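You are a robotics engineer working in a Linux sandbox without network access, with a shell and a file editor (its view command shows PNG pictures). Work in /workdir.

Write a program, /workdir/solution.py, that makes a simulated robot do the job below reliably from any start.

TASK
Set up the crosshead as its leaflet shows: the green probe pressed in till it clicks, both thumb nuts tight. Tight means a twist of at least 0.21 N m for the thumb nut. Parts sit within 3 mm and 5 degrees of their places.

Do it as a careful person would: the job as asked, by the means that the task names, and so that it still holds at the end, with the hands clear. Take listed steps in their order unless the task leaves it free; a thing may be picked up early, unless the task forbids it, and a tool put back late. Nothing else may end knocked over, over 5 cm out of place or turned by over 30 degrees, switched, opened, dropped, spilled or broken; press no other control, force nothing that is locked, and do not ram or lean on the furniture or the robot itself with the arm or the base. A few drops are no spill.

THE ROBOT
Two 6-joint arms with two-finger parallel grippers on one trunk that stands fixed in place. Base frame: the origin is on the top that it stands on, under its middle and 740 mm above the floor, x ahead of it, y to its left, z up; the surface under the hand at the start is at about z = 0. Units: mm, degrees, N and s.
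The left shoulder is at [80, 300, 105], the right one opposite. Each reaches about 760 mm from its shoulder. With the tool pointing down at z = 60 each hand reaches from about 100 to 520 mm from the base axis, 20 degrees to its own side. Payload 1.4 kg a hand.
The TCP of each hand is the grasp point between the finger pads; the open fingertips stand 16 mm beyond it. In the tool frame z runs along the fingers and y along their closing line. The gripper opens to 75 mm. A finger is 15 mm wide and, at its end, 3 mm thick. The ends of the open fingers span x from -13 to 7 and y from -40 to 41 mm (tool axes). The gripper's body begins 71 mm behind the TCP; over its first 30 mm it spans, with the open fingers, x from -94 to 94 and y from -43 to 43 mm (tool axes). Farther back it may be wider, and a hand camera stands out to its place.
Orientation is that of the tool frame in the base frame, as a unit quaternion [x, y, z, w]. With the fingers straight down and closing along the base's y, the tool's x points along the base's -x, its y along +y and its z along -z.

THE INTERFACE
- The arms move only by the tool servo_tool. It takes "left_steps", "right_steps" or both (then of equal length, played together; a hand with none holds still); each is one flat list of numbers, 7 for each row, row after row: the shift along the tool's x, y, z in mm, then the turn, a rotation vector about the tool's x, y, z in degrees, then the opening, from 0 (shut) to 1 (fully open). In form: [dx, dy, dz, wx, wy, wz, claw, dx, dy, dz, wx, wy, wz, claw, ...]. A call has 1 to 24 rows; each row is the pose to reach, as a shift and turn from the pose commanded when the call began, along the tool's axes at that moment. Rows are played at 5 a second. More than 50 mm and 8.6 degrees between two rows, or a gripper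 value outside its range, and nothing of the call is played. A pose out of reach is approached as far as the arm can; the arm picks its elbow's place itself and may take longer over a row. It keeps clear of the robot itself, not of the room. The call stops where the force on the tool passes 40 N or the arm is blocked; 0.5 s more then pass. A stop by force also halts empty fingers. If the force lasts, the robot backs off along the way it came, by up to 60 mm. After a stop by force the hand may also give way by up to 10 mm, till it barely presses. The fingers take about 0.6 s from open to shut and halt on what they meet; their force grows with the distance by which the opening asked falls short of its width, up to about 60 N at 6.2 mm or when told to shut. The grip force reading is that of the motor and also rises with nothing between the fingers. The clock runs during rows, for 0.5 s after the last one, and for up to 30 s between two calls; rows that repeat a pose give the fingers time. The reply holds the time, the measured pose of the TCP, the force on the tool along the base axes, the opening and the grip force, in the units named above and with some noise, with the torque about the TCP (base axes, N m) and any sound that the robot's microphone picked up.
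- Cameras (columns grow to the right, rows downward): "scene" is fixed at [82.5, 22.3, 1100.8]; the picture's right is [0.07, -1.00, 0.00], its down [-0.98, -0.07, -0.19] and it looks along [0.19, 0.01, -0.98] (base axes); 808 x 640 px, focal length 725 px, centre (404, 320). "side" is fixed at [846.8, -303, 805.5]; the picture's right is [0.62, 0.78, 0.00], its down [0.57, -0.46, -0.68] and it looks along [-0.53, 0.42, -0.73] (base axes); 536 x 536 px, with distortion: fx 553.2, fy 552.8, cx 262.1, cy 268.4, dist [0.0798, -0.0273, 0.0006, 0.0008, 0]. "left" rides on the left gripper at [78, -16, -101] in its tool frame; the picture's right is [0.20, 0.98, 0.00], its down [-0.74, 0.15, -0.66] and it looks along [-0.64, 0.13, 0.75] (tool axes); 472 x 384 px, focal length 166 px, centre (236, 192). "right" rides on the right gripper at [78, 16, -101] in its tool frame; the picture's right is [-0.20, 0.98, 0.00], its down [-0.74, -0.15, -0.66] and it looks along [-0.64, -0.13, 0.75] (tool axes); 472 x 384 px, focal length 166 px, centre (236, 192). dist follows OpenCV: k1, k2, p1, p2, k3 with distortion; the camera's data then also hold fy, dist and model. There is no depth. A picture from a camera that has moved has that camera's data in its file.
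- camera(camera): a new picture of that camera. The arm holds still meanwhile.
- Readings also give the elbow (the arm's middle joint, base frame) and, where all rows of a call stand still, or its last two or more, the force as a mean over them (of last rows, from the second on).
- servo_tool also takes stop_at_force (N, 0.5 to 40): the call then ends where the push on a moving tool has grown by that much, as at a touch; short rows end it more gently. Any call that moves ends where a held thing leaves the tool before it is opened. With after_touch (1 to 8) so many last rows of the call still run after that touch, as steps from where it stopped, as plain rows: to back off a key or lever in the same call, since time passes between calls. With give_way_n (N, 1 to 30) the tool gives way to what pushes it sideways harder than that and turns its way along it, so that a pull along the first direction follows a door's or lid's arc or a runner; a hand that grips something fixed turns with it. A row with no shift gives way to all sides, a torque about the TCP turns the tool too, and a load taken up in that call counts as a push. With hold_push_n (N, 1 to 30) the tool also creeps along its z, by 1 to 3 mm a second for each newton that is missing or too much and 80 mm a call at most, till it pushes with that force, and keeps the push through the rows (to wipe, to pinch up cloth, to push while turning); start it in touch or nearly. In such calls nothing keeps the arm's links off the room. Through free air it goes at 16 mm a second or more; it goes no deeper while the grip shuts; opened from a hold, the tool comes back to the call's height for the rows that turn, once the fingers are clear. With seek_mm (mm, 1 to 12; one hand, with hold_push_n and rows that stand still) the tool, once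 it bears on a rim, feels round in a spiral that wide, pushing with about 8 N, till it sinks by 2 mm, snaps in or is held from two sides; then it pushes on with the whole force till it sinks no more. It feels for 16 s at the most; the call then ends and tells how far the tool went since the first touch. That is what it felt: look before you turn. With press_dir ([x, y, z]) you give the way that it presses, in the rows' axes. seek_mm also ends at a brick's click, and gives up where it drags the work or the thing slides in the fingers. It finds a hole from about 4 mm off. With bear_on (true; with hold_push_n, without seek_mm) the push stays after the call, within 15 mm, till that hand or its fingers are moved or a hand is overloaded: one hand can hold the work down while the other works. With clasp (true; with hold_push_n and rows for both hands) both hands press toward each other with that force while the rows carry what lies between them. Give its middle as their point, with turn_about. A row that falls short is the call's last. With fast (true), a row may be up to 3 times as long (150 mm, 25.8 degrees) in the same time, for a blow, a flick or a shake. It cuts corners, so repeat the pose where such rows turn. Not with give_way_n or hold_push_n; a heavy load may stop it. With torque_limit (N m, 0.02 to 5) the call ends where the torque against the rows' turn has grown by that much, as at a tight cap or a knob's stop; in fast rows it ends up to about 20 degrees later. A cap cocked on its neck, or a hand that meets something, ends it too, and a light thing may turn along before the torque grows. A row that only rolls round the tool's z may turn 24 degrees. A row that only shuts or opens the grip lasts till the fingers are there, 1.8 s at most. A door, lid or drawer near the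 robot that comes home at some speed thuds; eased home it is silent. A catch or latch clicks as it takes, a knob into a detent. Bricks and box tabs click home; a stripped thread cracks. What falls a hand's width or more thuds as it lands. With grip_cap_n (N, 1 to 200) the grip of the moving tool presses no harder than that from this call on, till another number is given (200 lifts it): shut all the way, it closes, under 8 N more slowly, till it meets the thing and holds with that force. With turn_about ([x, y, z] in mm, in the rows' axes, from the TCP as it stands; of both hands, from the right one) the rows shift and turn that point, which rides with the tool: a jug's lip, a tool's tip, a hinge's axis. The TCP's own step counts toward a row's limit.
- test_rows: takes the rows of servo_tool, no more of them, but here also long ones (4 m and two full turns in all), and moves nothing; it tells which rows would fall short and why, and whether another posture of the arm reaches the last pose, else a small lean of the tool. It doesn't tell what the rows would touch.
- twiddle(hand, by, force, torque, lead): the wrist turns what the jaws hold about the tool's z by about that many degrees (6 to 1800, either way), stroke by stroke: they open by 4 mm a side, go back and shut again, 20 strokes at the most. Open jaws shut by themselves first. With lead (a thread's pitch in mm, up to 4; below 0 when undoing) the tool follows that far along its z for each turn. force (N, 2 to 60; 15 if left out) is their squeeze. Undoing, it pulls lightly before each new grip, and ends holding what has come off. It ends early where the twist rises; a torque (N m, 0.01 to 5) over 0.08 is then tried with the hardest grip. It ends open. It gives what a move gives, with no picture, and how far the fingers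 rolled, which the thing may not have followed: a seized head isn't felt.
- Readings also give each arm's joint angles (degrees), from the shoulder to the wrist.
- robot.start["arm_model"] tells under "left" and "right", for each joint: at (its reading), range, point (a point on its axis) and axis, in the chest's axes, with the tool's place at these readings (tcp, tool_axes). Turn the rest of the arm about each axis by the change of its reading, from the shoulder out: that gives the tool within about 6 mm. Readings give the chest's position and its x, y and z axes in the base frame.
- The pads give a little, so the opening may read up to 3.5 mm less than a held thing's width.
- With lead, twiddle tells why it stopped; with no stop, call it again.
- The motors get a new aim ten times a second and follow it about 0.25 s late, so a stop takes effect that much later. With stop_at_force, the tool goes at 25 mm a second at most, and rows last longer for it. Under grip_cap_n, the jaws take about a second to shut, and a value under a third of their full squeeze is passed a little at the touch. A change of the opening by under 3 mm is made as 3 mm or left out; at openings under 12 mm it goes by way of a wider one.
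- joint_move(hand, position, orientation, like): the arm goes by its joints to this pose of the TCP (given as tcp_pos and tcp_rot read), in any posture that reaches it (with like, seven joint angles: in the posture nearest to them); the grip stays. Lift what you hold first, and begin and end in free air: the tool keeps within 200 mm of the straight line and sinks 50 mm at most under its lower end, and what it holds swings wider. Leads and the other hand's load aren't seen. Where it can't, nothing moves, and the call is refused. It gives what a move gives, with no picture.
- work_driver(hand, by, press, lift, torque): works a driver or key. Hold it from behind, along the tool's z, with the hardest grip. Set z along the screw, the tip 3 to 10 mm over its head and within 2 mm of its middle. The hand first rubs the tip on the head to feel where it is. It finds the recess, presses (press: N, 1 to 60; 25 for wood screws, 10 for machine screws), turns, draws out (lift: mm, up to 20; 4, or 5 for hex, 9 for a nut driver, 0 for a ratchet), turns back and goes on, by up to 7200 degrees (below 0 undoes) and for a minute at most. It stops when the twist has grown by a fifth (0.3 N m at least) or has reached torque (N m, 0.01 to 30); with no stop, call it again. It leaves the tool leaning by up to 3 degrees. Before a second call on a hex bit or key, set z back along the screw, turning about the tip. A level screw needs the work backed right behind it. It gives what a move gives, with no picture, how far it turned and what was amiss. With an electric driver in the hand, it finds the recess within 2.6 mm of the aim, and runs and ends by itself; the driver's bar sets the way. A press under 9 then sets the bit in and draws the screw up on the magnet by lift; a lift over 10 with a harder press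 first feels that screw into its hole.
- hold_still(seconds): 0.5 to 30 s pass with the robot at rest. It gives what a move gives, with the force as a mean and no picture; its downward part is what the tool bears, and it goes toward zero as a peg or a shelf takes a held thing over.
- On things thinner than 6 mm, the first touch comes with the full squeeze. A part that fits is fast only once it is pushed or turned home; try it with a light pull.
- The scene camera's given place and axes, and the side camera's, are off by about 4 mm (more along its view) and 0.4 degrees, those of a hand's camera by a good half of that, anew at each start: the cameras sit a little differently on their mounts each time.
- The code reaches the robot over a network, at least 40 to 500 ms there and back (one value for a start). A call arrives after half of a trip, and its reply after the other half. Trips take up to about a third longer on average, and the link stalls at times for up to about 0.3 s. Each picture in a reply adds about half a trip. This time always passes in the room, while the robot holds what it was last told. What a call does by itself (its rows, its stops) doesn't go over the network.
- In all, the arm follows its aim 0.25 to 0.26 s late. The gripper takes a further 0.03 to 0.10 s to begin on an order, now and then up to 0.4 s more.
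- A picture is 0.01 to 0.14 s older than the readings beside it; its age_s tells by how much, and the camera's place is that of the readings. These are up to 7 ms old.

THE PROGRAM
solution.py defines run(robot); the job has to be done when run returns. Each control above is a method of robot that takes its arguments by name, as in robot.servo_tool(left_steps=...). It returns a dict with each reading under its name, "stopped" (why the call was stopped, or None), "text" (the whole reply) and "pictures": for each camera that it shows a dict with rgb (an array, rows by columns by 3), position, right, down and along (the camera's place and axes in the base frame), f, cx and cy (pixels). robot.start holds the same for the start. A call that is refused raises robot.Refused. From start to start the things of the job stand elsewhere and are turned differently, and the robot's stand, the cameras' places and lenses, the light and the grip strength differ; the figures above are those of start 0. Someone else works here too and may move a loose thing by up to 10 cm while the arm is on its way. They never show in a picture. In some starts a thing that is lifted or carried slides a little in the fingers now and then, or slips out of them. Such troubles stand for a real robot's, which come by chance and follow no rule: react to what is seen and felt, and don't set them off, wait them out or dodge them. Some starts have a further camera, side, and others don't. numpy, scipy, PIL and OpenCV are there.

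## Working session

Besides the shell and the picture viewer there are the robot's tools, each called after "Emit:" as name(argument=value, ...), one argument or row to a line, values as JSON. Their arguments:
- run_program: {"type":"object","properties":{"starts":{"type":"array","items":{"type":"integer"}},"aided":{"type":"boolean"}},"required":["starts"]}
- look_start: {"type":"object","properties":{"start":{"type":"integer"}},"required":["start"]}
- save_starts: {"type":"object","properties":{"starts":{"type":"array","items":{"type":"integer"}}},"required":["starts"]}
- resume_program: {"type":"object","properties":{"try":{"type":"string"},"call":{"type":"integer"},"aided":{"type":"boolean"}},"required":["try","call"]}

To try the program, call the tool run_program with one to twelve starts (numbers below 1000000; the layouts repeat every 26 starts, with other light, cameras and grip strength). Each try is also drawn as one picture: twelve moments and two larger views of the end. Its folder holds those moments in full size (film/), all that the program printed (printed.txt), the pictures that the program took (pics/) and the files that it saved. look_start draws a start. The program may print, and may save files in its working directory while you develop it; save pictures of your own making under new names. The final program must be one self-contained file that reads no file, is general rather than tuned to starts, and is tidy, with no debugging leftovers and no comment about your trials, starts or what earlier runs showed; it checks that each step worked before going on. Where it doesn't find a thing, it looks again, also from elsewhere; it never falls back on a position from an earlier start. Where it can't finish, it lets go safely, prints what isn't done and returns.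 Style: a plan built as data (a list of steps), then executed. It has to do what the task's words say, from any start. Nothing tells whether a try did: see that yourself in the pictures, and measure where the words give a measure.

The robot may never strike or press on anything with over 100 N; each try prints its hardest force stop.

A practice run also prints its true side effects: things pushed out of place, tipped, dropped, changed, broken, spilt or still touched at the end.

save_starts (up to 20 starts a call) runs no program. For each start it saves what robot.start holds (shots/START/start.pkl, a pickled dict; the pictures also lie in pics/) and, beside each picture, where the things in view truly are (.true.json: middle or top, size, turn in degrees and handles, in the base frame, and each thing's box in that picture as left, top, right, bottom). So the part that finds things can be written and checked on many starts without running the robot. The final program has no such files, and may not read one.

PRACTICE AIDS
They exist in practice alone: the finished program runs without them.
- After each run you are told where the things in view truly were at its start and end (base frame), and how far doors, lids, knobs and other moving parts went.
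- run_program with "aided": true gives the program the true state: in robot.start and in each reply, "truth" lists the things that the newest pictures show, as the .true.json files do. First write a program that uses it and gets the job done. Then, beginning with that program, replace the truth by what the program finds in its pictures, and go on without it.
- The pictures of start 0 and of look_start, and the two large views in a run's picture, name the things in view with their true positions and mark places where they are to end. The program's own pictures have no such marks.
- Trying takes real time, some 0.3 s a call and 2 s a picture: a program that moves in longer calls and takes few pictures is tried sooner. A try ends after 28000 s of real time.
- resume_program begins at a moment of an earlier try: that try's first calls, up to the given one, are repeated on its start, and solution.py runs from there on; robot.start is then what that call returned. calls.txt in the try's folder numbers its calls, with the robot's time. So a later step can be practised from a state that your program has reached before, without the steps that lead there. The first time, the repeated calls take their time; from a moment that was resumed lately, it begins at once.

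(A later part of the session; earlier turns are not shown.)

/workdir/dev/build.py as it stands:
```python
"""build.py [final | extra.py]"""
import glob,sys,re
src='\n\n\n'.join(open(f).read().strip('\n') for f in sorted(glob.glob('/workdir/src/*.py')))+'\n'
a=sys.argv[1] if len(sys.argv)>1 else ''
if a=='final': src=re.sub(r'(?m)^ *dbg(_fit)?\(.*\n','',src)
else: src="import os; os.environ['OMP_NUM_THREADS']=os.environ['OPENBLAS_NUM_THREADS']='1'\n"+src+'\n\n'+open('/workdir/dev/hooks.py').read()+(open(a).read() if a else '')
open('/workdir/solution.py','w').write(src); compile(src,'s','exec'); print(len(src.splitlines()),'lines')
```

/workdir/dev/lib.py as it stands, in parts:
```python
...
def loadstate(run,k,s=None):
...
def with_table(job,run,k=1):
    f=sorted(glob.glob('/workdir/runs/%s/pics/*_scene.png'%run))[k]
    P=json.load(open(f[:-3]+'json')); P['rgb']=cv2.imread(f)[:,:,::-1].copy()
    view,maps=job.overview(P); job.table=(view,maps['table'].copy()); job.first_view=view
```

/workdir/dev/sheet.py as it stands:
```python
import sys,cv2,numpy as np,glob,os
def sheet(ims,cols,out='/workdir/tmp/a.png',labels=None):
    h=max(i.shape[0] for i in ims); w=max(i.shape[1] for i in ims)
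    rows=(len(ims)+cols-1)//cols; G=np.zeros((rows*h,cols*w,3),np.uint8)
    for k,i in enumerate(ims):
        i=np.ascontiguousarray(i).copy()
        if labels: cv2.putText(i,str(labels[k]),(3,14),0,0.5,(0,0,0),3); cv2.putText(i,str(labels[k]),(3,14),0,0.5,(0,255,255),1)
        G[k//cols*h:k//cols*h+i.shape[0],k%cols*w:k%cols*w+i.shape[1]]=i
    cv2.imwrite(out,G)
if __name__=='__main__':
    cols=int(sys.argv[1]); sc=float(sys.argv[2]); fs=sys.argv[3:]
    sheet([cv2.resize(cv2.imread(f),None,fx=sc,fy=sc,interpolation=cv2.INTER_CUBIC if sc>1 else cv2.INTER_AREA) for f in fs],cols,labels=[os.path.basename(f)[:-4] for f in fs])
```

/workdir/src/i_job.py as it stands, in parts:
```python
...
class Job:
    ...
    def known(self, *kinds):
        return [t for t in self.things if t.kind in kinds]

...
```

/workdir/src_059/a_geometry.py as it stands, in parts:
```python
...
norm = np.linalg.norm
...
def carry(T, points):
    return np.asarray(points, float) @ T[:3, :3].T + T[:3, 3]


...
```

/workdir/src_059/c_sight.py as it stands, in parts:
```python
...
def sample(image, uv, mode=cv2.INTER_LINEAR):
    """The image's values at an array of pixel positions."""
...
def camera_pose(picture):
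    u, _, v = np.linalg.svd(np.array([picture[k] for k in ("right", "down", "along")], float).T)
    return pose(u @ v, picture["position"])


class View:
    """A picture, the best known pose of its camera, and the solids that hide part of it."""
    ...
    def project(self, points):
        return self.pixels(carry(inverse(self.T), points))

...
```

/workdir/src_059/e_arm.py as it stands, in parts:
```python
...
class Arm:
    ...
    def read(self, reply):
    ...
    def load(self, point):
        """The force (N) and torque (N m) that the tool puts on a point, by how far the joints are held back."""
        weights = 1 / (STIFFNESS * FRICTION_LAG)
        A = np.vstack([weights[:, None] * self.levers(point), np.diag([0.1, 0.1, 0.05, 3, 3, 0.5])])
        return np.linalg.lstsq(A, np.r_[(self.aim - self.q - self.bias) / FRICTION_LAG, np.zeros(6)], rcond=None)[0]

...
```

```bash
cd /workdir; sed -n '/^93 t233 hold/,/TROUBLE/p' runs/064_start225/log.txt | cut -c1-200 | head -90; cat src/h_work.py | sed -n 1,125p
```

```text
93 t233 hold sleeve right 13.68 tilt 68 [ 6.7   0.   37.08] -51 65 bank 0.00
94 t237 swept right [  4.88   3.97 101.88  77.01  79.29  52.77] [-0.13 -0.12 -0.19  0.07 -0.13  0.48] [ 0.53  0.11 -0.98] False
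95 t237 #6 locate sleeve agree 0.75 n 91
95 t237 sighted sleeve [ 199.45 -189.07   19.19] [ 200.04 -188.5    20.77] 0.73
96 t239 swept right [  6.3  -12.37 125.72  69.02  78.94  55.09] [ 0.05  0.01  0.   -0.16 -0.15  0.08] [-1.64  0.53  0.45] False
97 t239 #7 locate sleeve agree 0.79 n 49
97 t239 sighted sleeve [ 200.29 -189.     18.69] [ 199.61 -188.78   20.76] 0.70
100 t244 at grasp [-0.1   0.58  0.12  0.19 -0.13  0.24] [ 1.2 -0.4  0.1]
101 t245 shut 53.20 60.10 [-0.56  0.91  0.37 -0.03 -0.17  0.34] [ 0.38 -0.37  0.78]
103 t247 #8 grip sleeve agree 0.83 n 51
105 t255 swept right [ 63.96  25.77  96.93 -12.    87.27  -2.17] [-0.35 -0.18 -0.41 -1.67 -0.49 -0.04] [ -6.29  -3.83 -10.73] True
106 t255 #9 locate block agree 0.79 n 149
106 t255 #10 locate block agree 0.82 n 150
106 t255 #11 grip sleeve agree 0.35 n 47
106 t255 #12 slid sleeve agree 0.49 n 51
108 t257 #13 locate block agree 0.71 n 126
113 t261 above -2.12 0.00 [-2.47  0.84  0.74]
114 t262 peck [-1.1   0.41 -0.45] [ 0.01  1.32 -1.17 -0.05 -0.12 -0.12]
115 t264 sank [-2.43  1.08 -2.33] [-0.15  0.22 -5.05  0.01 -0.09 -0.07]
116 t265 sank [-2.47  1.34 -2.23] [ 0.35  0.41 -4.8  -0.14  0.09  0.03]
117 t265 #14 locate block agree 0.63 n 127
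117 t265 stopped at [-1.39  0.88 29.68] [1.34 0.16]
117 t265 #15 grip sleeve agree 0.33 n 28
117 t265 slid [-1.39  0.88 -0.32]
118 t266 above -1.34 -0.16 [-1.25  0.31  2.55]
119 t268 peck [-1.46  0.01  1.63] [ 0.69  3.11 -1.95 -0.14 -0.05 -0.16]
120 t269 sank [-3.19  0.83  0.16] [-0.13 -0.02 -5.7   0.25 -0.18 -0.04]
121 t270 sank [-3.3   0.72  0.06] [ 0.02 -0.01 -5.03  0.02  0.01  0.  ]
122 t270 #16 locate block agree 0.72 n 125
122 t270 stopped at [-3.68  0.47 30.02] [0.55 0.14]
122 t270 #17 grip sleeve agree 0.39 n 26
122 t270 slid [-3.68  0.47  0.02]
127 t274 above 0.75 -0.14 [-0.12 -0.31  1.53]
128 t276 peck [ 2.52 -0.48  0.45] [-0.73  0.62 -1.4   0.16 -0.22 -0.19]
129 t277 sank [ 1.58  0.31 -1.96] [ 0.08 -0.17 -4.64 -0.03  0.02  0.02]
130 t278 sank [ 1.56  0.38 -1.64] [ 0.15 -0.03 -5.15  0.04  0.01  0.04]
131 t278 #18 locate block agree 0.65 n 142
131 t278 stopped at [ 0.97 -0.36 28.21] [ 0.95 -0.07]
131 t278 #19 grip sleeve agree 0.38 n 31
131 t278 slid [ 0.97 -0.36 -1.79]
136 t283 above -2.25 0.07 [-1.72 -0.85  2.17]
137 t284 peck [-0.47 -0.59  1.39] [-0.05  0.58 -1.1   0.07 -0.08 -0.03]
138 t286 sank [-1.39  0.12 -0.31] [ 0.18  0.12 -4.8  -0.06  0.01  0.02]
139 t287 sank [-1.35  0.38 -0.51] [ 0.    0.02 -4.85 -0.05  0.01 -0.01]
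140 t287 #20 locate block agree 0.63 n 129
140 t287 stopped at [-3.01 -0.04 29.55] [ 1.13 -0.3 ]
140 t287 #21 grip sleeve agree 0.40 n 30
140 t287 slid [-3.01 -0.04 -0.45]
146 t293 above -1.13 1.40 [-2.55  1.19  1.65]
147 t294 peck [1.96 1.36 0.31] [-0.52 -0.38 -0.69  0.11 -0.09 -0.01]
148 t295 sank [ 1.88  1.92 -2.43] [ 0.26 -0.39 -3.84 -0.23  0.19  0.08]
149 t296 sank [ 2.67  0.95 -2.23] [-0.44 -0.23 -4.64 -0.07 -0.01 -0.05]
150 t296 #22 locate block agree 0.57 n 146
150 t296 stopped at [ 4.38 -0.56 27.04] [ 1.73 -0.14]
150 t296 #23 grip sleeve agree 0.51 n 36
150 t296 slid [ 3.4  -0.6  -2.98]
154 t300 above -1.73 -0.96 [-1.01 -1.11  2.14]
155 t302 peck [-0.45 -1.87  0.39] [ 0.19  0.72 -1.02  0.05 -0.02 -0.01]
156 t303 sank [-1.38  0.42 -1.19] [ 0.47 -0.16 -4.95  0.04  0.03  0.06]
157 t304 sank [-1.25  0.75 -1.4 ] [-0.14 -0.45 -5.04  0.1  -0.04  0.01]
158 t304 unsteady [-0.98  1.75  1.67]
160 t305 unsteady [-0.98  1.65  1.77]
162 t307 unsteady [-0.98  1.65  1.77]
163 t308 #24 locate block agree 0.62 n 129
163 t308 stopped at [-1.4   0.4  29.06] [ 1.28 -0.43]
163 t308 #25 grip sleeve agree 0.43 n 36
163 t308 slid [-1.4   0.4  -0.94]
169 t314 above 1.32 0.43 [1.64 0.04 0.97]
170 t315 peck [ 3.69  0.09 -0.22] [-1.34 -1.37 -1.7   0.64 -0.38 -0.12]
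171 t316 sank [ 3.53  0.73 -2.99] [-1.19 -2.19 -5.08  0.49 -0.3  -0.05]
172 t317 sank [ 3.63  0.85 -2.98] [-0.29 -0.76 -5.35  0.25 -0.11  0.01]
173 t317 #26 locate block agree 0.62 n 147
173 t317 stopped at [ 3.67  0.15 26.72] [ 1.51 -0.33]
173 t317 #27 grip sleeve agree 0.39 n 39
173 t317 slid [ 3.67  0.15 -3.28]
177 t322 above -4.11 0.33 [-3.68  0.19  3.26]
178 t323 peck [-3.13  0.08  1.81] [ 0.32  1.61 -2.    0.12 -0.13  0.  ]
179 t324 sank [-4.1   0.59 -0.27] [-0.13  0.04 -4.75 -0.06 -0.08 -0.01]
180 t325 sank [-4.18  0.62 -0.38] [ 0.02  0.2  -4.9  -0.07  0.01 -0.01]
181 t325 #28 locate block agree 0.67 n 129
181 t325 stopped at [-4.99  0.71 30.  ] [ 1.06 -0.24]
181 t325 #29 grip sleeve agree 0.43 n 35
181 t325 slid [-4.99  0.71  0.  ]
186 t330 above -1.06 0.24 [-2.03  0.13  2.7 ]
187 t332 peck [ 1.83 -0.07  1.78] [-0.71 -0.44 -1.66  0.38 -0.27 -0.11]
188 t333 sank [ 0.76 -0.55 -1.21] [-0.27  0.34 -4.28 -0.23 -0.01 -0.06]
189 t334 sank [ 0.66  0.1  -1.72] [ 0.23 -0.02 -4.79 -0.06  0.06  0.04]
190 t334 #30 locate block agree 0.61 n 145
190 t334 stopped at [ 1.86 -0.01 27.74] [ 1.62 -0.23]
190 t334 #31 grip sleeve agree 0.43 n 39
# ---------------------------------------------------------------- seating parts and turning nuts

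PECKS = [(0, 0), (0, 0), (1.3, 0), (-1.3, 0), (0, 1.1), (0, -1.1), (2.6, 0), (-2.6, 0), (0, 0),
         (1.3, 1.1), (-1.3, -1.1), (1.3, -1.1), (-1.3, 1.1), (4, 0), (-4, 0)]
CLICKS = {"snap", "click"}
PITCH = 1.25    # of the studs' thread
NUT_GRIP = 7.0  # how much lower than for carrying a nut is gripped for turning
TIGHT = 0.45    # N m, well over the least that is asked, as it is felt through the joints


@dataclass(frozen=True)
class Seat:
    """Where a part belongs in the block's frame. The other heights count from there."""

    kind: str
    place: tuple
    entry: float       # where the part meets its hole or stud
    rise: float        # where it hangs clear over everything
    rest: float = 0.0  # where it comes to rest before it is pressed or screwed home
    drop: float = 0.0  # where it is let go, if a push would tip what it rests on

    def frame(self, block):
        return block @ flat(*self.place[:2], 90, self.place[2])


@dataclass
class Hold:
    """A way to move a part: the arm, the tool's pose in the part's frame, and the part's stance at either end."""

    cost: float
    arm: Arm
    thing: Thing
    grip: np.ndarray
    take: np.ndarray
    put: np.ndarray = None


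class Insertion:
    """Brings a held part over its seat, finds the way in by light touches, and pushes it home."""

    def __init__(self, job, seat, hold):
        self.job, self.seat, self.arm, self.block = job, seat, hold.arm, job.block.T
        self.turn = pose(seat.frame(self.block)[:3, :3].T @ hold.put[:3, :3])
        self.drift = np.array([2.3 * hold.grip[0, 2], 0])  # a part that lands slides on, as the wrist gives

    @property
    def frame(self):
        return self.seat.frame(self.block) @ self.turn

    @property
    def foot(self):
        return carry(inverse(self.frame), self.arm.foot)

    def aim(self, x, y, height):
        return self.frame @ flat(x, y, 0, height) @ inverse(self.arm.grip)

    def look(self, learn=False):
        if self.arm.guessing:
            raise Trouble(f"the hand met something over the {self.seat.kind}'s seat")
        view, self.block = self.job.see_block(self.arm, learn)
        return view

    def touch(self, spot, reach):
        """Comes down on a spot near the seat's axis, and follows the part down for as long as it sinks."""
        arm, seat, (x, y) = self.arm, self.seat, spot - self.drift
        if self.foot[2] < seat.entry + 2:
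            arm.line(self.aim(*self.foot[:2], seat.entry + 5), 6, free=False)
        if norm(self.foot[:2] - (x, y)) > 1.5:
            arm.line(self.aim(x, y, seat.entry + 5))
        arm.settle(self.aim(x, y, seat.entry + 2.5), arm.grip[:3, 3])
        dbg("above", x, y, self.foot - seat.entry * UP)
        arm.line(self.aim(x, y, seat.entry - reach), 2, free=False)
        dbg("peck", self.foot - seat.entry * UP, arm.load(arm.foot))
        if self.foot[2] > seat.entry - 1:
            self.drift = np.clip(self.drift + 0.4 * (self.foot[:2] - spot - 0.4 * self.drift), -2.5, 2.5)
        for _ in range(8):
            before = self.foot[2]
            if before < 2 * seat.drop and seat.drop:
                break
            if seat.rest + 1 < before < seat.entry - 3.5:
                stride = min(2 * (seat.entry - before), 20)
                arm.line(self.aim(*self.foot[:2], max(before - stride, seat.drop or seat.rest - 3)), 4, free=False)
            if before - self.foot[2] < 2:
                arm.bear(arm.foot, 5)
            dbg("sank", self.foot - seat.entry * UP, arm.load(arm.foot))
            if before - self.foot[2] < 0.7 or self.foot[2] < seat.rest - 8 or arm.guessing:
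                break

    def run(self):
        """Ends with the part home, or so far in that it slides home once it is let go."""
        job, seat, arm = self.job, self.seat, self.arm
        job.travel(arm, self.aim(0, 0, seat.rise))
        job.check_grip(arm, self.look(learn=True))
        arm.line(self.aim(0, 0, seat.entry + 4), 4)
        self.look()
        # A shallow seat shows only by feel: against the height felt in the touch before, the first one beside it.
        shallow, rim = seat.entry - seat.rest < 4, -np.inf
        home = max(min(seat.rest + 3.5, (seat.rest + seat.entry) / 2), seat.entry - 7)
        for count, spot in enumerate(np.array([(0, 4.2)] * shallow + PECKS, float)):
            self.touch(spot, 3.5 if count else 4.5)
            sank = self.foot[2] < rim - 1.1
            view = self.look()
            dbg("stopped at", self.foot, self.drift)
            if self.foot[2] < seat.rest - 6:
                raise Trouble(f"the {seat.kind} finds nothing to rest on")
            if sank if shallow else self.foot[2] < home:
                arm.bear(arm.foot, 1)
                return
            on_rim = abs(self.foot[2] - seat.entry) < 5
            job.check_grip(arm, view, self.frame[2, 3] + seat.entry + 0.7 if on_rim else None)
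            rim = self.foot[2] if on_rim and abs(self.foot[2] - seat.entry) < 3 else -np.inf
            dbg("slid", self.foot - seat.entry * UP)
        raise Trouble(f"the {seat.kind} does not go in")


class Wrench:
    """A hand that stands over a nut and turns it in strokes about the upright, between two headings."""

    def __init__(self, arm, place, tilt, first, last):
        self.arm, self.place, self.tilt, self.first, self.last = arm, place, tilt, first, last
        self.middle, self.gripped = (first + last) / 2, False

    @property
    def heading(self):
        return self.middle + wrap(bearing(self.arm.pose[:, 1]) - 90 - self.middle)
```

```bash
cd /workdir; cd runs/064_start225; python ../../dev/sheet.py 5 1 f006.jpg f007.jpg f008.jpg f011.jpg f012.jpg f015.jpg f023.jpg f027.jpg f031.jpg f009.jpg
```

```text
(no output)
```

View /workdir/tmp/a.png

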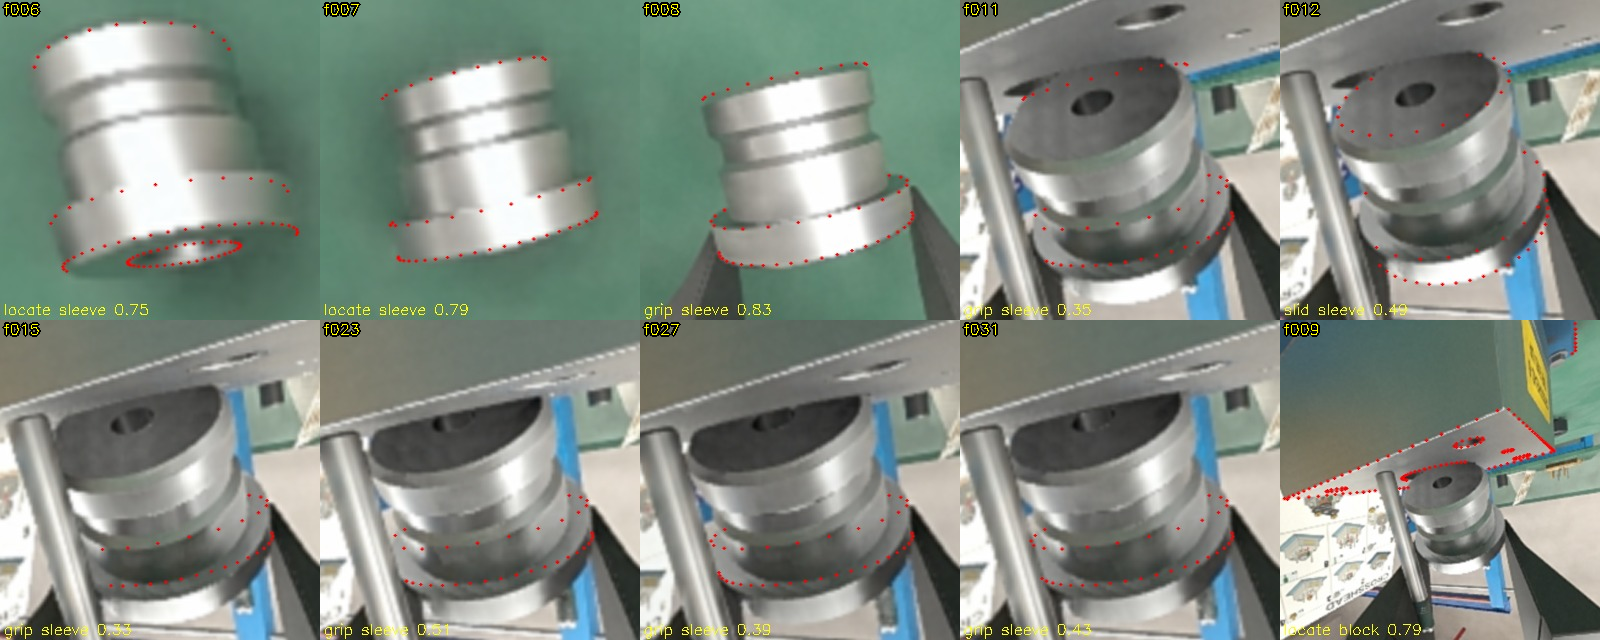

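```bash
cd /workdir; cat > dev/t92.py <<'E'
exec(open('/workdir/dev/lib.py').read())
for run in ('060_start226','060_start232','060_start233','060_start235','060_start236','060_start227'):
    job=loadstate(run,4); with_table(job,run)
    fs=sorted(glob.glob('/workdir/runs/%s/pics/*_scene.png'%run),key=lambda f:int(os.path.basename(f).split('_')[0]))
    P=json.load(open(fs[-1][:-3]+'json')); P['rgb']=cv2.imread(fs[-1])[:,:,::-1].copy(); job.first_view=View(P,camera_pose(P))
    out=[]
    for part in job.known('sleeve','guider','ring','carrier','die','plate','probe'):
        uv = job.first_view.project(carry(part.T, 0.6 * part.shape.hull + 0.4 * part.shape.middle))
        out.append((part.kind,round(float(np.mean(norm(sample(job.table[0].rgb - job.first_view.rgb, uv), axis=1) > 25)),2)))
    print(run,os.path.basename(fs[-1]),sorted(out))
E
python dev/t92.py; python dev/build.py final; python dev/lint.py
```

```text
060_start226 475_scene.png [('carrier', 1.0), ('die', 1.0), ('guider', 1.0), ('plate', 0.19), ('probe', 0.77), ('ring', 1.0), ('sleeve', 1.0)]
060_start232 163_scene.png [('carrier', 0.75), ('die', 0.0), ('guider', 1.0), ('plate', 0.0), ('probe', 0.0), ('ring', 1.0), ('sleeve', 1.0)]
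060_start233 591_scene.png [('carrier', 0.38), ('die', 1.0), ('guider', 1.0), ('plate', 1.0), ('probe', 1.0), ('ring', 1.0), ('sleeve', 1.0)]
060_start235 472_scene.png [('carrier', 0.75), ('die', 1.0), ('guider', 1.0), ('plate', 0.0), ('probe', 0.0), ('ring', 1.0), ('sleeve', 1.0)]
060_start236 194_scene.png [('carrier', 1.0), ('die', 1.0), ('guider', 1.0), ('plate', 0.0), ('probe', 0.0), ('ring', 1.0), ('sleeve', 1.0)]
060_start227 654_scene.png [('carrier', 1.0), ('die', 1.0), ('guider', 1.0), ('plate', 1.0), ('probe', 1.0), ('ring', 1.0), ('sleeve', 1.0)]
2245 lines
unused arg edges eye
long []
dbg 0
```

Emit:
run_program(
  starts=[237,238,239,240,241,242,243,244,245,246,247,248],
)

```text
start 237: the program ran to its end; ended at 1411 s after 891 calls; force stops 0; side effects: none; picture: runs/065_start237/film.png
truly, at the start (base frame, mm): flow sleeve middle [476.0, 120.0, 20.0], turned -141.0 degrees; brass guider middle [125.0, 124.0, 22.0], turned -120.0 degrees; melt ring middle [389.0, 280.0, 8.0], turned -161.0 degrees; die carrier middle [264.0, 191.0, 11.0], turned 127.0 degrees; nosed die middle [506.0, 236.0, 13.0], turned -118.0 degrees; clamp plate middle [219.0, -38.0, 5.0], turned -60.0 degrees; thrust collar middle [170.0, 194.0, 5.0], turned -111.0 degrees; thrust collar middle [368.0, -284.0, 5.0], turned 52.0 degrees; cartridge heater middle [352.0, -139.0, 29.0], turned 85.0 degrees; cartridge heater middle [466.0, 17.0, 29.0], turned 101.0 degrees; cartridge heater middle [284.0, -131.0, 29.0], turned 120.0 degrees; cartridge heater middle [257.0, -307.0, 29.0], turned -175.0 degrees; thumb nut middle [602.0, -228.0, 7.0], turned -10.0 degrees; thumb nut middle [372.0, -61.0, 7.0], turned 26.0 degrees; heat probe middle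 [470.0, -55.0, 45.0], turned -90.0 degrees; copper paste tin middle [710.0, -345.0, 30.0], turned -52.0 degrees
truly, at the end (base frame, mm): flow sleeve middle [325.0, 75.0, 60.0], turned 149.0 degrees; brass guider middle [325.0, 75.0, 90.0], turned -169.0 degrees; melt ring middle [325.0, 76.0, 88.0], turned 119.0 degrees; die carrier middle [324.0, 76.0, 101.0], turned 117.0 degrees; nosed die middle [325.0, 76.0, 117.0], turned -179.0 degrees; clamp plate middle [325.0, 75.0, 126.0], turned -91.0 degrees; thrust collar middle [325.0, 33.0, 135.0], turned -146.0 degrees; thrust collar middle [326.0, 117.0, 136.0], turned 110.0 degrees; cartridge heater middle [365.0, 35.0, 61.0], turned -119.0 degrees; cartridge heater middle [285.0, 115.0, 61.0], turned 81.0 degrees; cartridge heater middle [365.0, 115.0, 61.0], turned 131.0 degrees; cartridge heater middle [285.0, 35.0, 61.0], turned -135.0 degrees; thumb nut middle [325.0, 33.0, 147.0], turned -105.0 degrees; thumb nut middle [325.0, 117.0, 147.0], turned 112.0 degrees; heat probe middle [283.0, 75.0, 69.0], turned -119.0 degrees
The crosshead is set up.

start 238: the program ran to its end; ended at 1048 s after 816 calls; force stops 1, the hardest at 40 N; side effects: none; picture: runs/065_start238/film.png
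truly, at the start (base frame, mm): flow sleeve middle [173.0, -169.0, 20.0], turned 45.0 degrees; brass guider middle [466.0, 116.0, 22.0], turned -100.0 degrees; melt ring middle [464.0, -92.0, 8.0], turned 154.0 degrees; die carrier middle [248.0, 129.0, 11.0], turned -57.0 degrees; nosed die middle [139.0, -50.0, 13.0], turned 78.0 degrees; clamp plate middle [488.0, -562.0, 5.0], turned -147.0 degrees; thrust collar middle [361.0, -53.0, 5.0], turned 89.0 degrees; thrust collar middle [313.0, -321.0, 5.0], turned -44.0 degrees; cartridge heater middle [170.0, -255.0, 29.0], turned -1.0 degrees; cartridge heater middle [353.0, -353.0, 29.0], turned 2.0 degrees; cartridge heater middle [542.0, -228.0, 29.0], turned -32.0 degrees; cartridge heater middle [261.0, -372.0, 29.0], turned 33.0 degrees; thumb nut middle [480.0, -208.0, 7.0], turned 173.0 degrees; thumb nut middle [524.0, -364.0, 7.0], turned 151.0 degrees; heat probe middle [470.0, -305.0, 45.0], turned -90.0 degrees; tooling clipboard middle [650.0, 305.0, 6.0], turned -83.0 degrees
truly, at the end (base frame, mm): flow sleeve middle [325.0, -175.0, 60.0], turned 115.0 degrees; brass guider middle [324.0, -175.0, 90.0], turned -146.0 degrees; melt ring middle [324.0, -174.0, 88.0], turned -156.0 degrees; die carrier middle [324.0, -174.0, 101.0], turned -57.0 degrees; nosed die middle [324.0, -174.0, 117.0], turned 78.0 degrees; clamp plate middle [325.0, -175.0, 126.0], turned -91.0 degrees; thrust collar middle [325.0, -218.0, 135.0], turned 77.0 degrees; thrust collar middle [326.0, -133.0, 136.0], turned -5.0 degrees; cartridge heater middle [285.0, -215.0, 61.0], turned -82.0 degrees; cartridge heater middle [365.0, -135.0, 61.0], turned 32.0 degrees; cartridge heater middle [285.0, -135.0, 61.0],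 turned -53.0 degrees; cartridge heater middle [365.0, -215.0, 61.0], turned 32.0 degrees; thumb nut middle [325.0, -133.0, 147.0], turned 35.0 degrees; thumb nut middle [325.0, -217.0, 146.0], turned 6.0 degrees; heat probe middle [283.0, -175.0, 69.0], turned -91.0 degrees
The crosshead is set up.

start 239: the program ran to its end; ended at 1086 s after 824 calls; force stops 1, the hardest at 40 N; side effects: none; picture: runs/065_start239/film.png
truly, at the start (base frame, mm): flow sleeve middle [579.0, 511.0, 20.0], turned 124.0 degrees; brass guider middle [398.0, 458.0, 22.0], turned -34.0 degrees; melt ring middle [483.0, 266.0, 8.0], turned 30.0 degrees; die carrier middle [399.0, 358.0, 11.0], turned 118.0 degrees; nosed die middle [511.0, 378.0, 13.0], turned -68.0 degrees; clamp plate middle [211.0, 345.0, 5.0], turned 138.0 degrees; thrust collar middle [159.0, 74.0, 5.0], turned -143.0 degrees; thrust collar middle [464.0, 182.0, 5.0], turned -147.0 degrees; cartridge heater middle [173.0, 161.0, 29.0], turned 29.0 degrees; cartridge heater middle [267.0, -211.0, 29.0], turned -126.0 degrees; cartridge heater middle [283.0, -120.0, 29.0], turned 137.0 degrees; cartridge heater middle [250.0, 91.0, 29.0], turned 158.0 degrees; thumb nut middle [149.0, -225.0, 7.0], turned 67.0 degrees; thumb nut middle [184.0, 225.0, 7.0], turned 139.0 degrees; heat probe middle [329.0, 18.0, 45.0], turned -135.0 degrees; copper paste tin middle [293.0, -357.0, 30.0], turned -97.0 degrees
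truly, at the end (base frame, mm): flow sleeve middle [318.0, 212.0, 60.0], turned 120.0 degrees; brass guider middle [318.0, 212.0, 90.0], turned -9.0 degrees; melt ring middle [318.0, 213.0, 88.0], turned 76.0 degrees; die carrier middle [318.0, 213.0, 101.0], turned 132.0 degrees; nosed die middle [318.0, 213.0, 117.0], turned -63.0 degrees; clamp plate middle [318.0, 212.0, 126.0], turned -136.0 degrees; thrust collar middle [349.0, 241.0, 136.0], turned -82.0 degrees; thrust collar middle [288.0, 183.0, 135.0], turned -174.0 degrees; cartridge heater middle [318.0, 155.0, 61.0], turned -4.0 degrees; cartridge heater middle [261.0, 212.0, 61.0], turned -120.0 degrees; cartridge heater middle [318.0, 268.0, 61.0], turned 143.0 degrees; cartridge heater middle [375.0, 212.0, 61.0], turned -177.0 degrees; thumb nut middle [348.0, 242.0, 147.0], turned -124.0 degrees; thumb nut middle [288.0, 182.0, 147.0], turned -7.0 degrees; heat probe middle [288.0, 242.0, 69.0], turned -130.0 degrees
The crosshead is set up.

start 240: the program ran to its end; ended at 1877 s after 1203 calls; force stops 1, the hardest at 40 N; side effects: none; picture: runs/065_start240/film.png
truly, at the start (base frame, mm): flow sleeve middle [278.0, -59.0, 20.0], turned 22.0 degrees; brass guider middle [164.0, -105.0, 22.0], turned -130.0 degrees; melt ring middle [413.0, -1.0, 8.0], turned 141.0 degrees; die carrier middle [379.0, 172.0, 11.0], turned 48.0 degrees; nosed die middle [346.0, 58.0, 13.0], turned 62.0 degrees; clamp plate middle [259.0, -361.0, 5.0], turned 22.0 degrees; thrust collar middle [386.0, -341.0, 5.0], turned -93.0 degrees; thrust collar middle [497.0, -43.0, 5.0], turned -73.0 degrees; cartridge heater middle [462.0, -250.0, 29.0], turned -135.0 degrees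; cartridge heater middle [487.0, -122.0, 29.0], turned -105.0 degrees; cartridge heater middle [660.0, -359.0, 29.0], turned -143.0 degrees; cartridge heater middle [386.0, -406.0, 29.0], turned 83.0 degrees; thumb nut middle [759.0, -179.0, 7.0], turned -142.0 degrees; thumb nut middle [719.0, -416.0, 7.0], turned 29.0 degrees; heat probe middle [548.0, -166.0, 45.0], turned -45.0 degrees; tooling clipboard middle [244.0, 392.0, 6.0], turned -38.0 degrees
truly, at the end (base frame, mm): flow sleeve middle [354.0, -177.0, 60.0], turned -73.0 degrees; brass guider middle [354.0, -177.0, 90.0], turned 126.0 degrees; melt ring middle [353.0, -177.0, 88.0], turned 76.0 degrees; die carrier middle [353.0, -177.0, 101.0], turned -29.0 degrees; nosed die middle [353.0, -177.0, 117.0], turned -2.0 degrees; clamp plate middle [353.0, -176.0, 126.0], turned -46.0 degrees; thrust collar middle [325.0, -147.0, 136.0], turned -58.0 degrees; thrust collar middle [383.0, -206.0, 135.0], turned -80.0 degrees; cartridge heater middle [410.0, -177.0, 61.0], turned -130.0 degrees; cartridge heater middle [297.0, -177.0, 61.0], turned -50.0 degrees; cartridge heater middle [354.0, -233.0, 61.0], turned -88.0 degrees; cartridge heater middle [353.0, -120.0, 61.0], turned 169.0 degrees; thumb nut middle [383.0, -207.0, 146.0], turned 101.0 degrees; thumb nut middle [324.0, -147.0, 147.0], turned -137.0 degrees; heat probe middle [324.0, -206.0, 69.0], turned -25.0 degrees
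The crosshead is set up.

start 241: the program ran to its end; ended at 1419 s after 913 calls; force stops 0; side effects: none; picture: runs/065_start241/film.png
truly, at the start (base frame, mm): flow sleeve middle [627.0, 348.0, 20.0], turned -162.0 degrees; brass guider middle [431.0, 316.0, 22.0], turned 95.0 degrees; melt ring middle [197.0, 339.0, 8.0], turned -84.0 degrees; die carrier middle [519.0, 297.0, 11.0], turned -89.0 degrees; nosed die middle [340.0, 417.0, 13.0], turned 49.0 degrees; clamp plate middle [81.0, 128.0, 5.0], turned -119.0 degrees; thrust collar middle [264.0, -136.0, 5.0], turned 80.0 degrees; thrust collar middle [251.0, 89.0, 5.0], turned -32.0 degrees; cartridge heater middle [142.0, 23.0, 29.0], turned 156.0 degrees; cartridge heater middle [319.0, -97.0, 29.0], turned -22.0 degrees; cartridge heater middle [304.0, -196.0, 29.0], turned 97.0 degrees; cartridge heater middle [469.0, 111.0, 29.0], turned -125.0 degrees; thumb nut middle [419.0, 95.0, 7.0], turned -112.0 degrees; thumb nut middle [128.0, -81.0, 7.0], turned -95.0 degrees; heat probe middle [329.0, 18.0, 45.0], turned -135.0 degrees; copper paste tin middle [293.0, -357.0, 30.0], turned -97.0 degrees
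truly, at the end (base frame, mm): flow sleeve middle [318.0, 212.0, 60.0], turned -130.0 degrees; brass guider middle [318.0, 213.0, 90.0], turned 140.0 degrees; melt ring middle [318.0, 213.0, 88.0], turned -99.0 degrees; die carrier middle [318.0, 213.0, 101.0], turned -64.0 degrees; nosed die middle [318.0, 212.0, 117.0], turned 54.0 degrees; clamp plate middle [318.0, 211.0, 126.0], turned 45.0 degrees; thrust collar middle [288.0, 182.0, 135.0], turned 104.0 degrees; thrust collar middle [349.0, 242.0, 136.0], turned 5.0 degrees; cartridge heater middle [375.0, 212.0, 61.0], turned -149.0 degrees; cartridge heater middle [318.0, 155.0, 61.0], turned 34.0 degrees; cartridge heater middle [262.0, 212.0, 61.0], turned 103.0 degrees; cartridge heater middle [318.0, 269.0, 61.0], turned -180.0 degrees; thumb nut middle [288.0, 182.0, 146.0], turned 69.0 degrees; thumb nut middle [348.0, 242.0, 147.0], turned 96.0 degrees; heat probe middle [288.0, 242.0, 69.0], turned -130.0 degrees
The crosshead is set up.

start 242: the program ran to its end; ended at 1168 s after 869 calls; force stops 1, the hardest at 40 N; side effects: none; picture: runs/065_start242/film.png
truly, at the start (base frame, mm): flow sleeve middle [248.0, 555.0, 20.0], turned -74.0 degrees; brass guider middle [210.0, 346.0, 22.0], turned 109.0 degrees; melt ring middle [292.0, 425.0, 8.0], turned -56.0 degrees; die carrier middle [429.0, 377.0, 11.0], turned -83.0 degrees; nosed die middle [511.0, 430.0, 13.0], turned -15.0 degrees; clamp plate middle [298.0, -120.0, 5.0], turned -110.0 degrees; thrust collar middle [357.0, 89.0, 5.0], turned 27.0 degrees; thrust collar middle [166.0, 280.0, 5.0], turned 177.0 degrees; cartridge heater middle [535.0, 190.0, 29.0], turned 136.0 degrees; cartridge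 heater middle [400.0, 105.0, 29.0], turned 62.0 degrees; cartridge heater middle [291.0, 100.0, 29.0], turned -96.0 degrees; cartridge heater middle [248.0, 60.0, 29.0], turned -34.0 degrees; thumb nut middle [310.0, 352.0, 7.0], turned -62.0 degrees; thumb nut middle [448.0, 156.0, 7.0], turned -103.0 degrees; heat probe middle [470.0, 95.0, 45.0], turned -90.0 degrees; crosshead leaflet middle [664.0, 197.0, 133.0], turned -89.0 degrees
truly, at the end (base frame, mm): flow sleeve middle [325.0, 225.0, 60.0], turned 142.0 degrees; brass guider middle [325.0, 225.0, 90.0], turned -31.0 degrees; melt ring middle [324.0, 225.0, 88.0], turned -165.0 degrees; die carrier middle [324.0, 225.0, 101.0], turned -163.0 degrees; nosed die middle [325.0, 225.0, 117.0], turned -97.0 degrees; clamp plate middle [325.0, 225.0, 126.0], turned -89.0 degrees; thrust collar middle [326.0, 266.0, 136.0], turned 37.0 degrees; thrust collar middle [325.0, 183.0, 135.0], turned -121.0 degrees; cartridge heater middle [285.0, 185.0, 61.0], turned 136.0 degrees; cartridge heater middle [285.0, 265.0, 61.0], turned 90.0 degrees; cartridge heater middle [365.0, 185.0, 61.0], turned -76.0 degrees; cartridge heater middle [365.0, 265.0, 61.0], turned 36.0 degrees; thumb nut middle [325.0, 267.0, 148.0], turned 99.0 degrees; thumb nut middle [325.0, 183.0, 146.0], turned 143.0 degrees; heat probe middle [283.0, 225.0, 69.0], turned -71.0 degrees
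The crosshead is set up.

start 243: the program ran to its end; ended at 1477 s after 1099 calls; force stops 1, the hardest at 40 N; side effects: none; picture: runs/065_start243/film.png
truly, at the start (base frame, mm): flow sleeve middle [300.0, 284.0, 20.0], turned 17.0 degrees; brass guider middle [165.0, 278.0, 22.0], turned -13.0 degrees; melt ring middle [487.0, 237.0, 8.0], turned -67.0 degrees; die carrier middle [187.0, 367.0, 11.0], turned 101.0 degrees; nosed die middle [332.0, 460.0, 13.0], turned -120.0 degrees; clamp plate middle [293.0, -29.0, 5.0], turned 166.0 degrees; thrust collar middle [414.0, -272.0, 5.0], turned -7.0 degrees; thrust collar middle [580.0, -61.0, 5.0], turned -75.0 degrees; cartridge heater middle [443.0, 98.0, 29.0], turned 3.0 degrees; cartridge heater middle [571.0, -160.0, 29.0], turned -6.0 degrees; cartridge heater middle [575.0, -112.0, 29.0], turned 162.0 degrees; cartridge heater middle [528.0, 51.0, 29.0], turned -7.0 degrees; thumb nut middle [468.0, 142.0, 7.0], turned -64.0 degrees; thumb nut middle [135.0, -41.0, 7.0], turned -26.0 degrees; heat probe middle [470.0, -5.0, 45.0], turned -90.0 degrees; crosshead leaflet middle [664.0, 184.0, 133.0], turned -93.0 degrees
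truly, at the end (base frame, mm): flow sleeve middle [325.0, 125.0, 60.0], turned -73.0 degrees; brass guider middle [325.0, 126.0, 90.0], turned -132.0 degrees; melt ring middle [325.0, 126.0, 88.0], turned -163.0 degrees; die carrier middle [325.0, 126.0, 101.0], turned 118.0 degrees; nosed die middle [325.0, 126.0, 117.0], turned 149.0 degrees; clamp plate middle [325.0, 125.0, 126.0], turned 89.0 degrees; thrust collar middle [326.0, 166.0, 136.0], turned 35.0 degrees; thrust collar middle [325.0, 83.0, 135.0], turned -97.0 degrees; cartridge heater middle [365.0, 165.0, 61.0], turned 64.0 degrees; cartridge heater middle [365.0, 85.0, 61.0], turned 29.0 degrees; cartridge heater middle [285.0, 85.0, 61.0], turned 170.0 degrees; cartridge heater middle [285.0, 165.0, 61.0], turned -18.0 degrees; thumb nut middle [325.0, 83.0, 146.0], turned 85.0 degrees; thumb nut middle [325.0, 167.0, 147.0], turned -137.0 degrees; heat probe middle [283.0, 125.0, 69.0], turned -49.0 degrees
The crosshead is set up.

start 244: the program ran to its end; ended at 1581 s after 939 calls; force stops 1, the hardest at 40 N; side effects: none; picture: runs/065_start244/film.png
truly, at the start (base frame, mm): flow sleeve middle [211.0, -85.0, 20.0], turned 60.0 degrees; brass guider middle [178.0, -151.0, 22.0], turned -55.0 degrees; melt ring middle [480.0, -138.0, 8.0], turned -139.0 degrees; die carrier middle [285.0, 33.0, 11.0], turned -80.0 degrees; nosed die middle [397.0, 39.0, 13.0], turned -82.0 degrees; clamp plate middle [258.0, -359.0, 5.0], turned 162.0 degrees; thrust collar middle [495.0, -261.0, 5.0], turned 57.0 degrees; thrust collar middle [471.0, -25.0, 5.0], turned -8.0 degrees; cartridge heater middle [366.0, -9.0, 29.0], turned 171.0 degrees; cartridge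 heater middle [322.0, -76.0, 29.0], turned 55.0 degrees; cartridge heater middle [578.0, -463.0, 29.0], turned 1.0 degrees; cartridge heater middle [666.0, -409.0, 29.0], turned 172.0 degrees; thumb nut middle [556.0, -86.0, 7.0], turned -24.0 degrees; thumb nut middle [453.0, -451.0, 7.0], turned 124.0 degrees; heat probe middle [548.0, -166.0, 45.0], turned -45.0 degrees; tooling clipboard middle [244.0, 392.0, 6.0], turned -38.0 degrees
truly, at the end (base frame, mm): flow sleeve middle [354.0, -177.0, 60.0], turned -51.0 degrees; brass guider middle [354.0, -177.0, 90.0], turned 61.0 degrees; melt ring middle [353.0, -177.0, 88.0], turned -166.0 degrees; die carrier middle [353.0, -177.0, 101.0], turned -155.0 degrees; nosed die middle [353.0, -177.0, 117.0], turned -136.0 degrees; clamp plate middle [353.0, -176.0, 126.0], turned -45.0 degrees; thrust collar middle [324.0, -146.0, 136.0], turned 62.0 degrees; thrust collar middle [384.0, -207.0, 135.0], turned -9.0 degrees; cartridge heater middle [354.0, -120.0, 61.0], turned 116.0 degrees; cartridge heater middle [410.0, -177.0, 61.0], turned -59.0 degrees; cartridge heater middle [297.0, -177.0, 61.0], turned 56.0 degrees; cartridge heater middle [354.0, -233.0, 61.0], turned -132.0 degrees; thumb nut middle [383.0, -207.0, 146.0], turned 174.0 degrees; thumb nut middle [324.0, -147.0, 148.0], turned 5.0 degrees; heat probe middle [324.0, -207.0, 69.0], turned -10.0 degrees
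The crosshead is set up.

start 245: the program ran to its end; ended at 1127 s after 882 calls; force stops 0; side effects: none; picture: runs/065_start245/film.png
truly, at the start (base frame, mm): flow sleeve middle [391.0, 186.0, 20.0], turned 139.0 degrees; brass guider middle [474.0, 91.0, 22.0], turned -105.0 degrees; melt ring middle [419.0, 15.0, 8.0], turned -139.0 degrees; die carrier middle [320.0, 53.0, 11.0], turned 53.0 degrees; nosed die middle [161.0, 125.0, 13.0], turned 88.0 degrees; clamp plate middle [307.0, -335.0, 5.0], turned -29.0 degrees; thrust collar middle [144.0, -106.0, 5.0], turned -18.0 degrees; thrust collar middle [619.0, -392.0, 5.0], turned 127.0 degrees; cartridge heater middle [314.0, -441.0, 29.0], turned 56.0 degrees; cartridge heater middle [542.0, -325.0, 29.0], turned -92.0 degrees; cartridge heater middle [196.0, -165.0, 29.0], turned 82.0 degrees; cartridge heater middle [408.0, -400.0, 29.0], turned 142.0 degrees; thumb nut middle [509.0, -254.0, 7.0], turned -163.0 degrees; thumb nut middle [259.0, -442.0, 7.0], turned 95.0 degrees; heat probe middle [470.0, -305.0, 45.0], turned -90.0 degrees; tooling clipboard middle [650.0, 305.0, 6.0], turned -83.0 degrees
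truly, at the end (base frame, mm): flow sleeve middle [325.0, -175.0, 60.0], turned 179.0 degrees; brass guider middle [324.0, -175.0, 90.0], turned -9.0 degrees; melt ring middle [324.0, -175.0, 88.0], turned -99.0 degrees; die carrier middle [324.0, -175.0, 101.0], turned 73.0 degrees; nosed die middle [325.0, -175.0, 117.0], turned 77.0 degrees; clamp plate middle [325.0, -175.0, 126.0], turned 90.0 degrees; thrust collar middle [326.0, -133.0, 136.0], turned -41.0 degrees; thrust collar middle [325.0, -217.0, 135.0], turned 89.0 degrees; cartridge heater middle [365.0, -135.0, 61.0], turned 107.0 degrees; cartridge heater middle [285.0, -215.0, 61.0], turned -82.0 degrees; cartridge heater middle [365.0, -215.0, 61.0], turned 33.0 degrees; cartridge heater middle [285.0, -135.0, 61.0], turned 152.0 degrees; thumb nut middle [325.0, -217.0, 147.0], turned 42.0 degrees; thumb nut middle [325.0, -133.0, 147.0], turned -82.0 degrees; heat probe middle [283.0, -175.0, 69.0], turned -90.0 degrees
The crosshead is set up.

start 246: the program ran to its end; ended at 1417 s after 901 calls; force stops 0; side effects: none; picture: runs/065_start246/film.png
truly, at the start (base frame, mm): flow sleeve middle [473.0, 325.0, 20.0], turned 110.0 degrees; brass guider middle [154.0, 217.0, 22.0], turned -103.0 degrees; melt ring middle [199.0, 312.0, 8.0], turned -151.0 degrees; die carrier middle [462.0, 522.0, 11.0], turned 112.0 degrees; nosed die middle [258.0, 406.0, 13.0], turned 127.0 degrees; clamp plate middle [451.0, 214.0, 5.0], turned -90.0 degrees; thrust collar middle [219.0, 33.0, 5.0], turned 138.0 degrees; thrust collar middle [289.0, -110.0, 5.0], turned -133.0 degrees; cartridge heater middle [359.0, 13.0, 29.0], turned -159.0 degrees; cartridge heater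 middle [222.0, 129.0, 29.0], turned 144.0 degrees; cartridge heater middle [454.0, -137.0, 29.0], turned -154.0 degrees; cartridge heater middle [395.0, 52.0, 29.0], turned 2.0 degrees; thumb nut middle [534.0, 243.0, 7.0], turned 169.0 degrees; thumb nut middle [547.0, 115.0, 7.0], turned -16.0 degrees; heat probe middle [470.0, 95.0, 45.0], turned -90.0 degrees; crosshead leaflet middle [679.0, 225.0, 133.0], turned -90.0 degrees
truly, at the end (base frame, mm): flow sleeve middle [325.0, 225.0, 60.0], turned 10.0 degrees; brass guider middle [325.0, 225.0, 90.0], turned 178.0 degrees; melt ring middle [324.0, 225.0, 88.0], turned 170.0 degrees; die carrier middle [324.0, 225.0, 101.0], turned 13.0 degrees; nosed die middle [324.0, 225.0, 117.0], turned 26.0 degrees; clamp plate middle [325.0, 225.0, 126.0], turned -91.0 degrees; thrust collar middle [326.0, 267.0, 136.0], turned -172.0 degrees; thrust collar middle [325.0, 183.0, 135.0], turned -91.0 degrees; cartridge heater middle [365.0, 185.0, 61.0], turned -139.0 degrees; cartridge heater middle [365.0, 265.0, 61.0], turned -156.0 degrees; cartridge heater middle [285.0, 185.0, 61.0], turned -134.0 degrees; cartridge heater middle [285.0, 265.0, 61.0], turned -7.0 degrees; thumb nut middle [325.0, 267.0, 147.0], turned -75.0 degrees; thumb nut middle [325.0, 183.0, 146.0], turned 159.0 degrees; heat probe middle [283.0, 225.0, 69.0], turned -71.0 degrees
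The crosshead is set up.

start 247: the program ran to its end; ended at 1483 s after 1018 calls; force stops 0; side effects: none; picture: runs/065_start247/film.png
truly, at the start (base frame, mm): flow sleeve middle [233.0, -155.0, 20.0], turned -114.0 degrees; brass guider middle [132.0, 81.0, 22.0], turned 146.0 degrees; melt ring middle [140.0, -20.0, 8.0], turned 116.0 degrees; die carrier middle [213.0, 194.0, 11.0], turned 178.0 degrees; nosed die middle [205.0, 120.0, 13.0], turned -56.0 degrees; clamp plate middle [667.0, 35.0, 5.0], turned -7.0 degrees; thrust collar middle [359.0, -112.0, 5.0], turned 93.0 degrees; thrust collar middle [376.0, 148.0, 5.0], turned 19.0 degrees; cartridge heater middle [491.0, -47.0, 29.0], turned 109.0 degrees; cartridge heater middle [288.0, 247.0, 29.0], turned -133.0 degrees; cartridge heater middle [661.0, 284.0, 29.0], turned -143.0 degrees; cartridge heater middle [784.0, 238.0, 29.0], turned -40.0 degrees; thumb nut middle [463.0, -155.0, 7.0], turned -62.0 degrees; thumb nut middle [466.0, -93.0, 7.0], turned -150.0 degrees; heat probe middle [505.0, 170.0, 45.0], turned 0.0 degrees; crosshead leaflet middle [409.0, 381.0, 133.0], turned 1.0 degrees
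truly, at the end (base frame, mm): flow sleeve middle [375.0, 25.0, 60.0], turned -44.0 degrees; brass guider middle [375.0, 25.0, 90.0], turned -145.0 degrees; melt ring middle [374.0, 26.0, 88.0], turned -175.0 degrees; die carrier middle [374.0, 26.0, 101.0], turned 169.0 degrees; nosed die middle [374.0, 25.0, 117.0], turned -37.0 degrees; clamp plate middle [374.0, 25.0, 126.0], turned 0.0 degrees; thrust collar middle [333.0, 26.0, 136.0], turned 119.0 degrees; thrust collar middle [417.0, 25.0, 135.0], turned 56.0 degrees; cartridge heater middle [335.0, -15.0, 61.0], turned 158.0 degrees; cartridge heater middle [335.0, 65.0, 61.0], turned 138.0 degrees; cartridge heater middle [415.0, 65.0, 61.0], turned 131.0 degrees; cartridge heater middle [415.0, -15.0, 61.0], turned -116.0 degrees; thumb nut middle [333.0, 25.0, 147.0], turned 109.0 degrees; thumb nut middle [417.0, 25.0, 146.0], turned 54.0 degrees; heat probe middle [375.0, -17.0, 69.0], turned -60.0 degrees
The crosshead is set up.

start 248: the program ran to its end; ended at 1557 s after 1241 calls; force stops 0; side effects: none; picture: runs/065_start248/film.png
truly, at the start (base frame, mm): flow sleeve middle [295.0, -17.0, 20.0], turned 119.0 degrees; brass guider middle [432.0, -279.0, 22.0], turned 151.0 degrees; melt ring middle [415.0, -56.0, 8.0], turned 131.0 degrees; die carrier middle [175.0, -89.0, 11.0], turned 118.0 degrees; nosed die middle [275.0, 85.0, 13.0], turned -7.0 degrees; clamp plate middle [188.0, -228.0, 5.0], turned -141.0 degrees; thrust collar middle [462.0, -423.0, 5.0], turned 121.0 degrees; thrust collar middle [559.0, -103.0, 5.0], turned 36.0 degrees; cartridge heater middle [482.0, -263.0, 29.0], turned 32.0 degrees; cartridge heater middle [350.0,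 -311.0, 29.0], turned -4.0 degrees; cartridge heater middle [567.0, -364.0, 29.0], turned 95.0 degrees; cartridge heater middle [765.0, -161.0, 29.0], turned 108.0 degrees; thumb nut middle [463.0, -107.0, 7.0], turned 41.0 degrees; thumb nut middle [616.0, -143.0, 7.0], turned -91.0 degrees; heat probe middle [548.0, -166.0, 45.0], turned -45.0 degrees; tooling clipboard middle [244.0, 392.0, 6.0], turned -38.0 degrees
truly, at the end (base frame, mm): flow sleeve middle [354.0, -177.0, 60.0], turned 24.0 degrees; brass guider middle [354.0, -177.0, 90.0], turned 98.0 degrees; melt ring middle [353.0, -177.0, 88.0], turned 7.0 degrees; die carrier middle [353.0, -177.0, 101.0], turned 33.0 degrees; nosed die middle [353.0, -177.0, 117.0], turned -84.0 degrees; clamp plate middle [353.0, -176.0, 126.0], turned -45.0 degrees; thrust collar middle [325.0, -147.0, 136.0], turned 166.0 degrees; thrust collar middle [383.0, -207.0, 135.0], turned -30.0 degrees; cartridge heater middle [410.0, -177.0, 61.0], turned 46.0 degrees; cartridge heater middle [354.0, -121.0, 61.0], turned 62.0 degrees; cartridge heater middle [354.0, -233.0, 61.0], turned -115.0 degrees; thumb nut middle [324.0, -147.0, 148.0], turned -98.0 degrees; thumb nut middle [383.0, -207.0, 146.0], turned 23.0 degrees; heat probe middle [324.0, -206.0, 69.0], turned -9.0 degrees
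The crosshead is set up.
```

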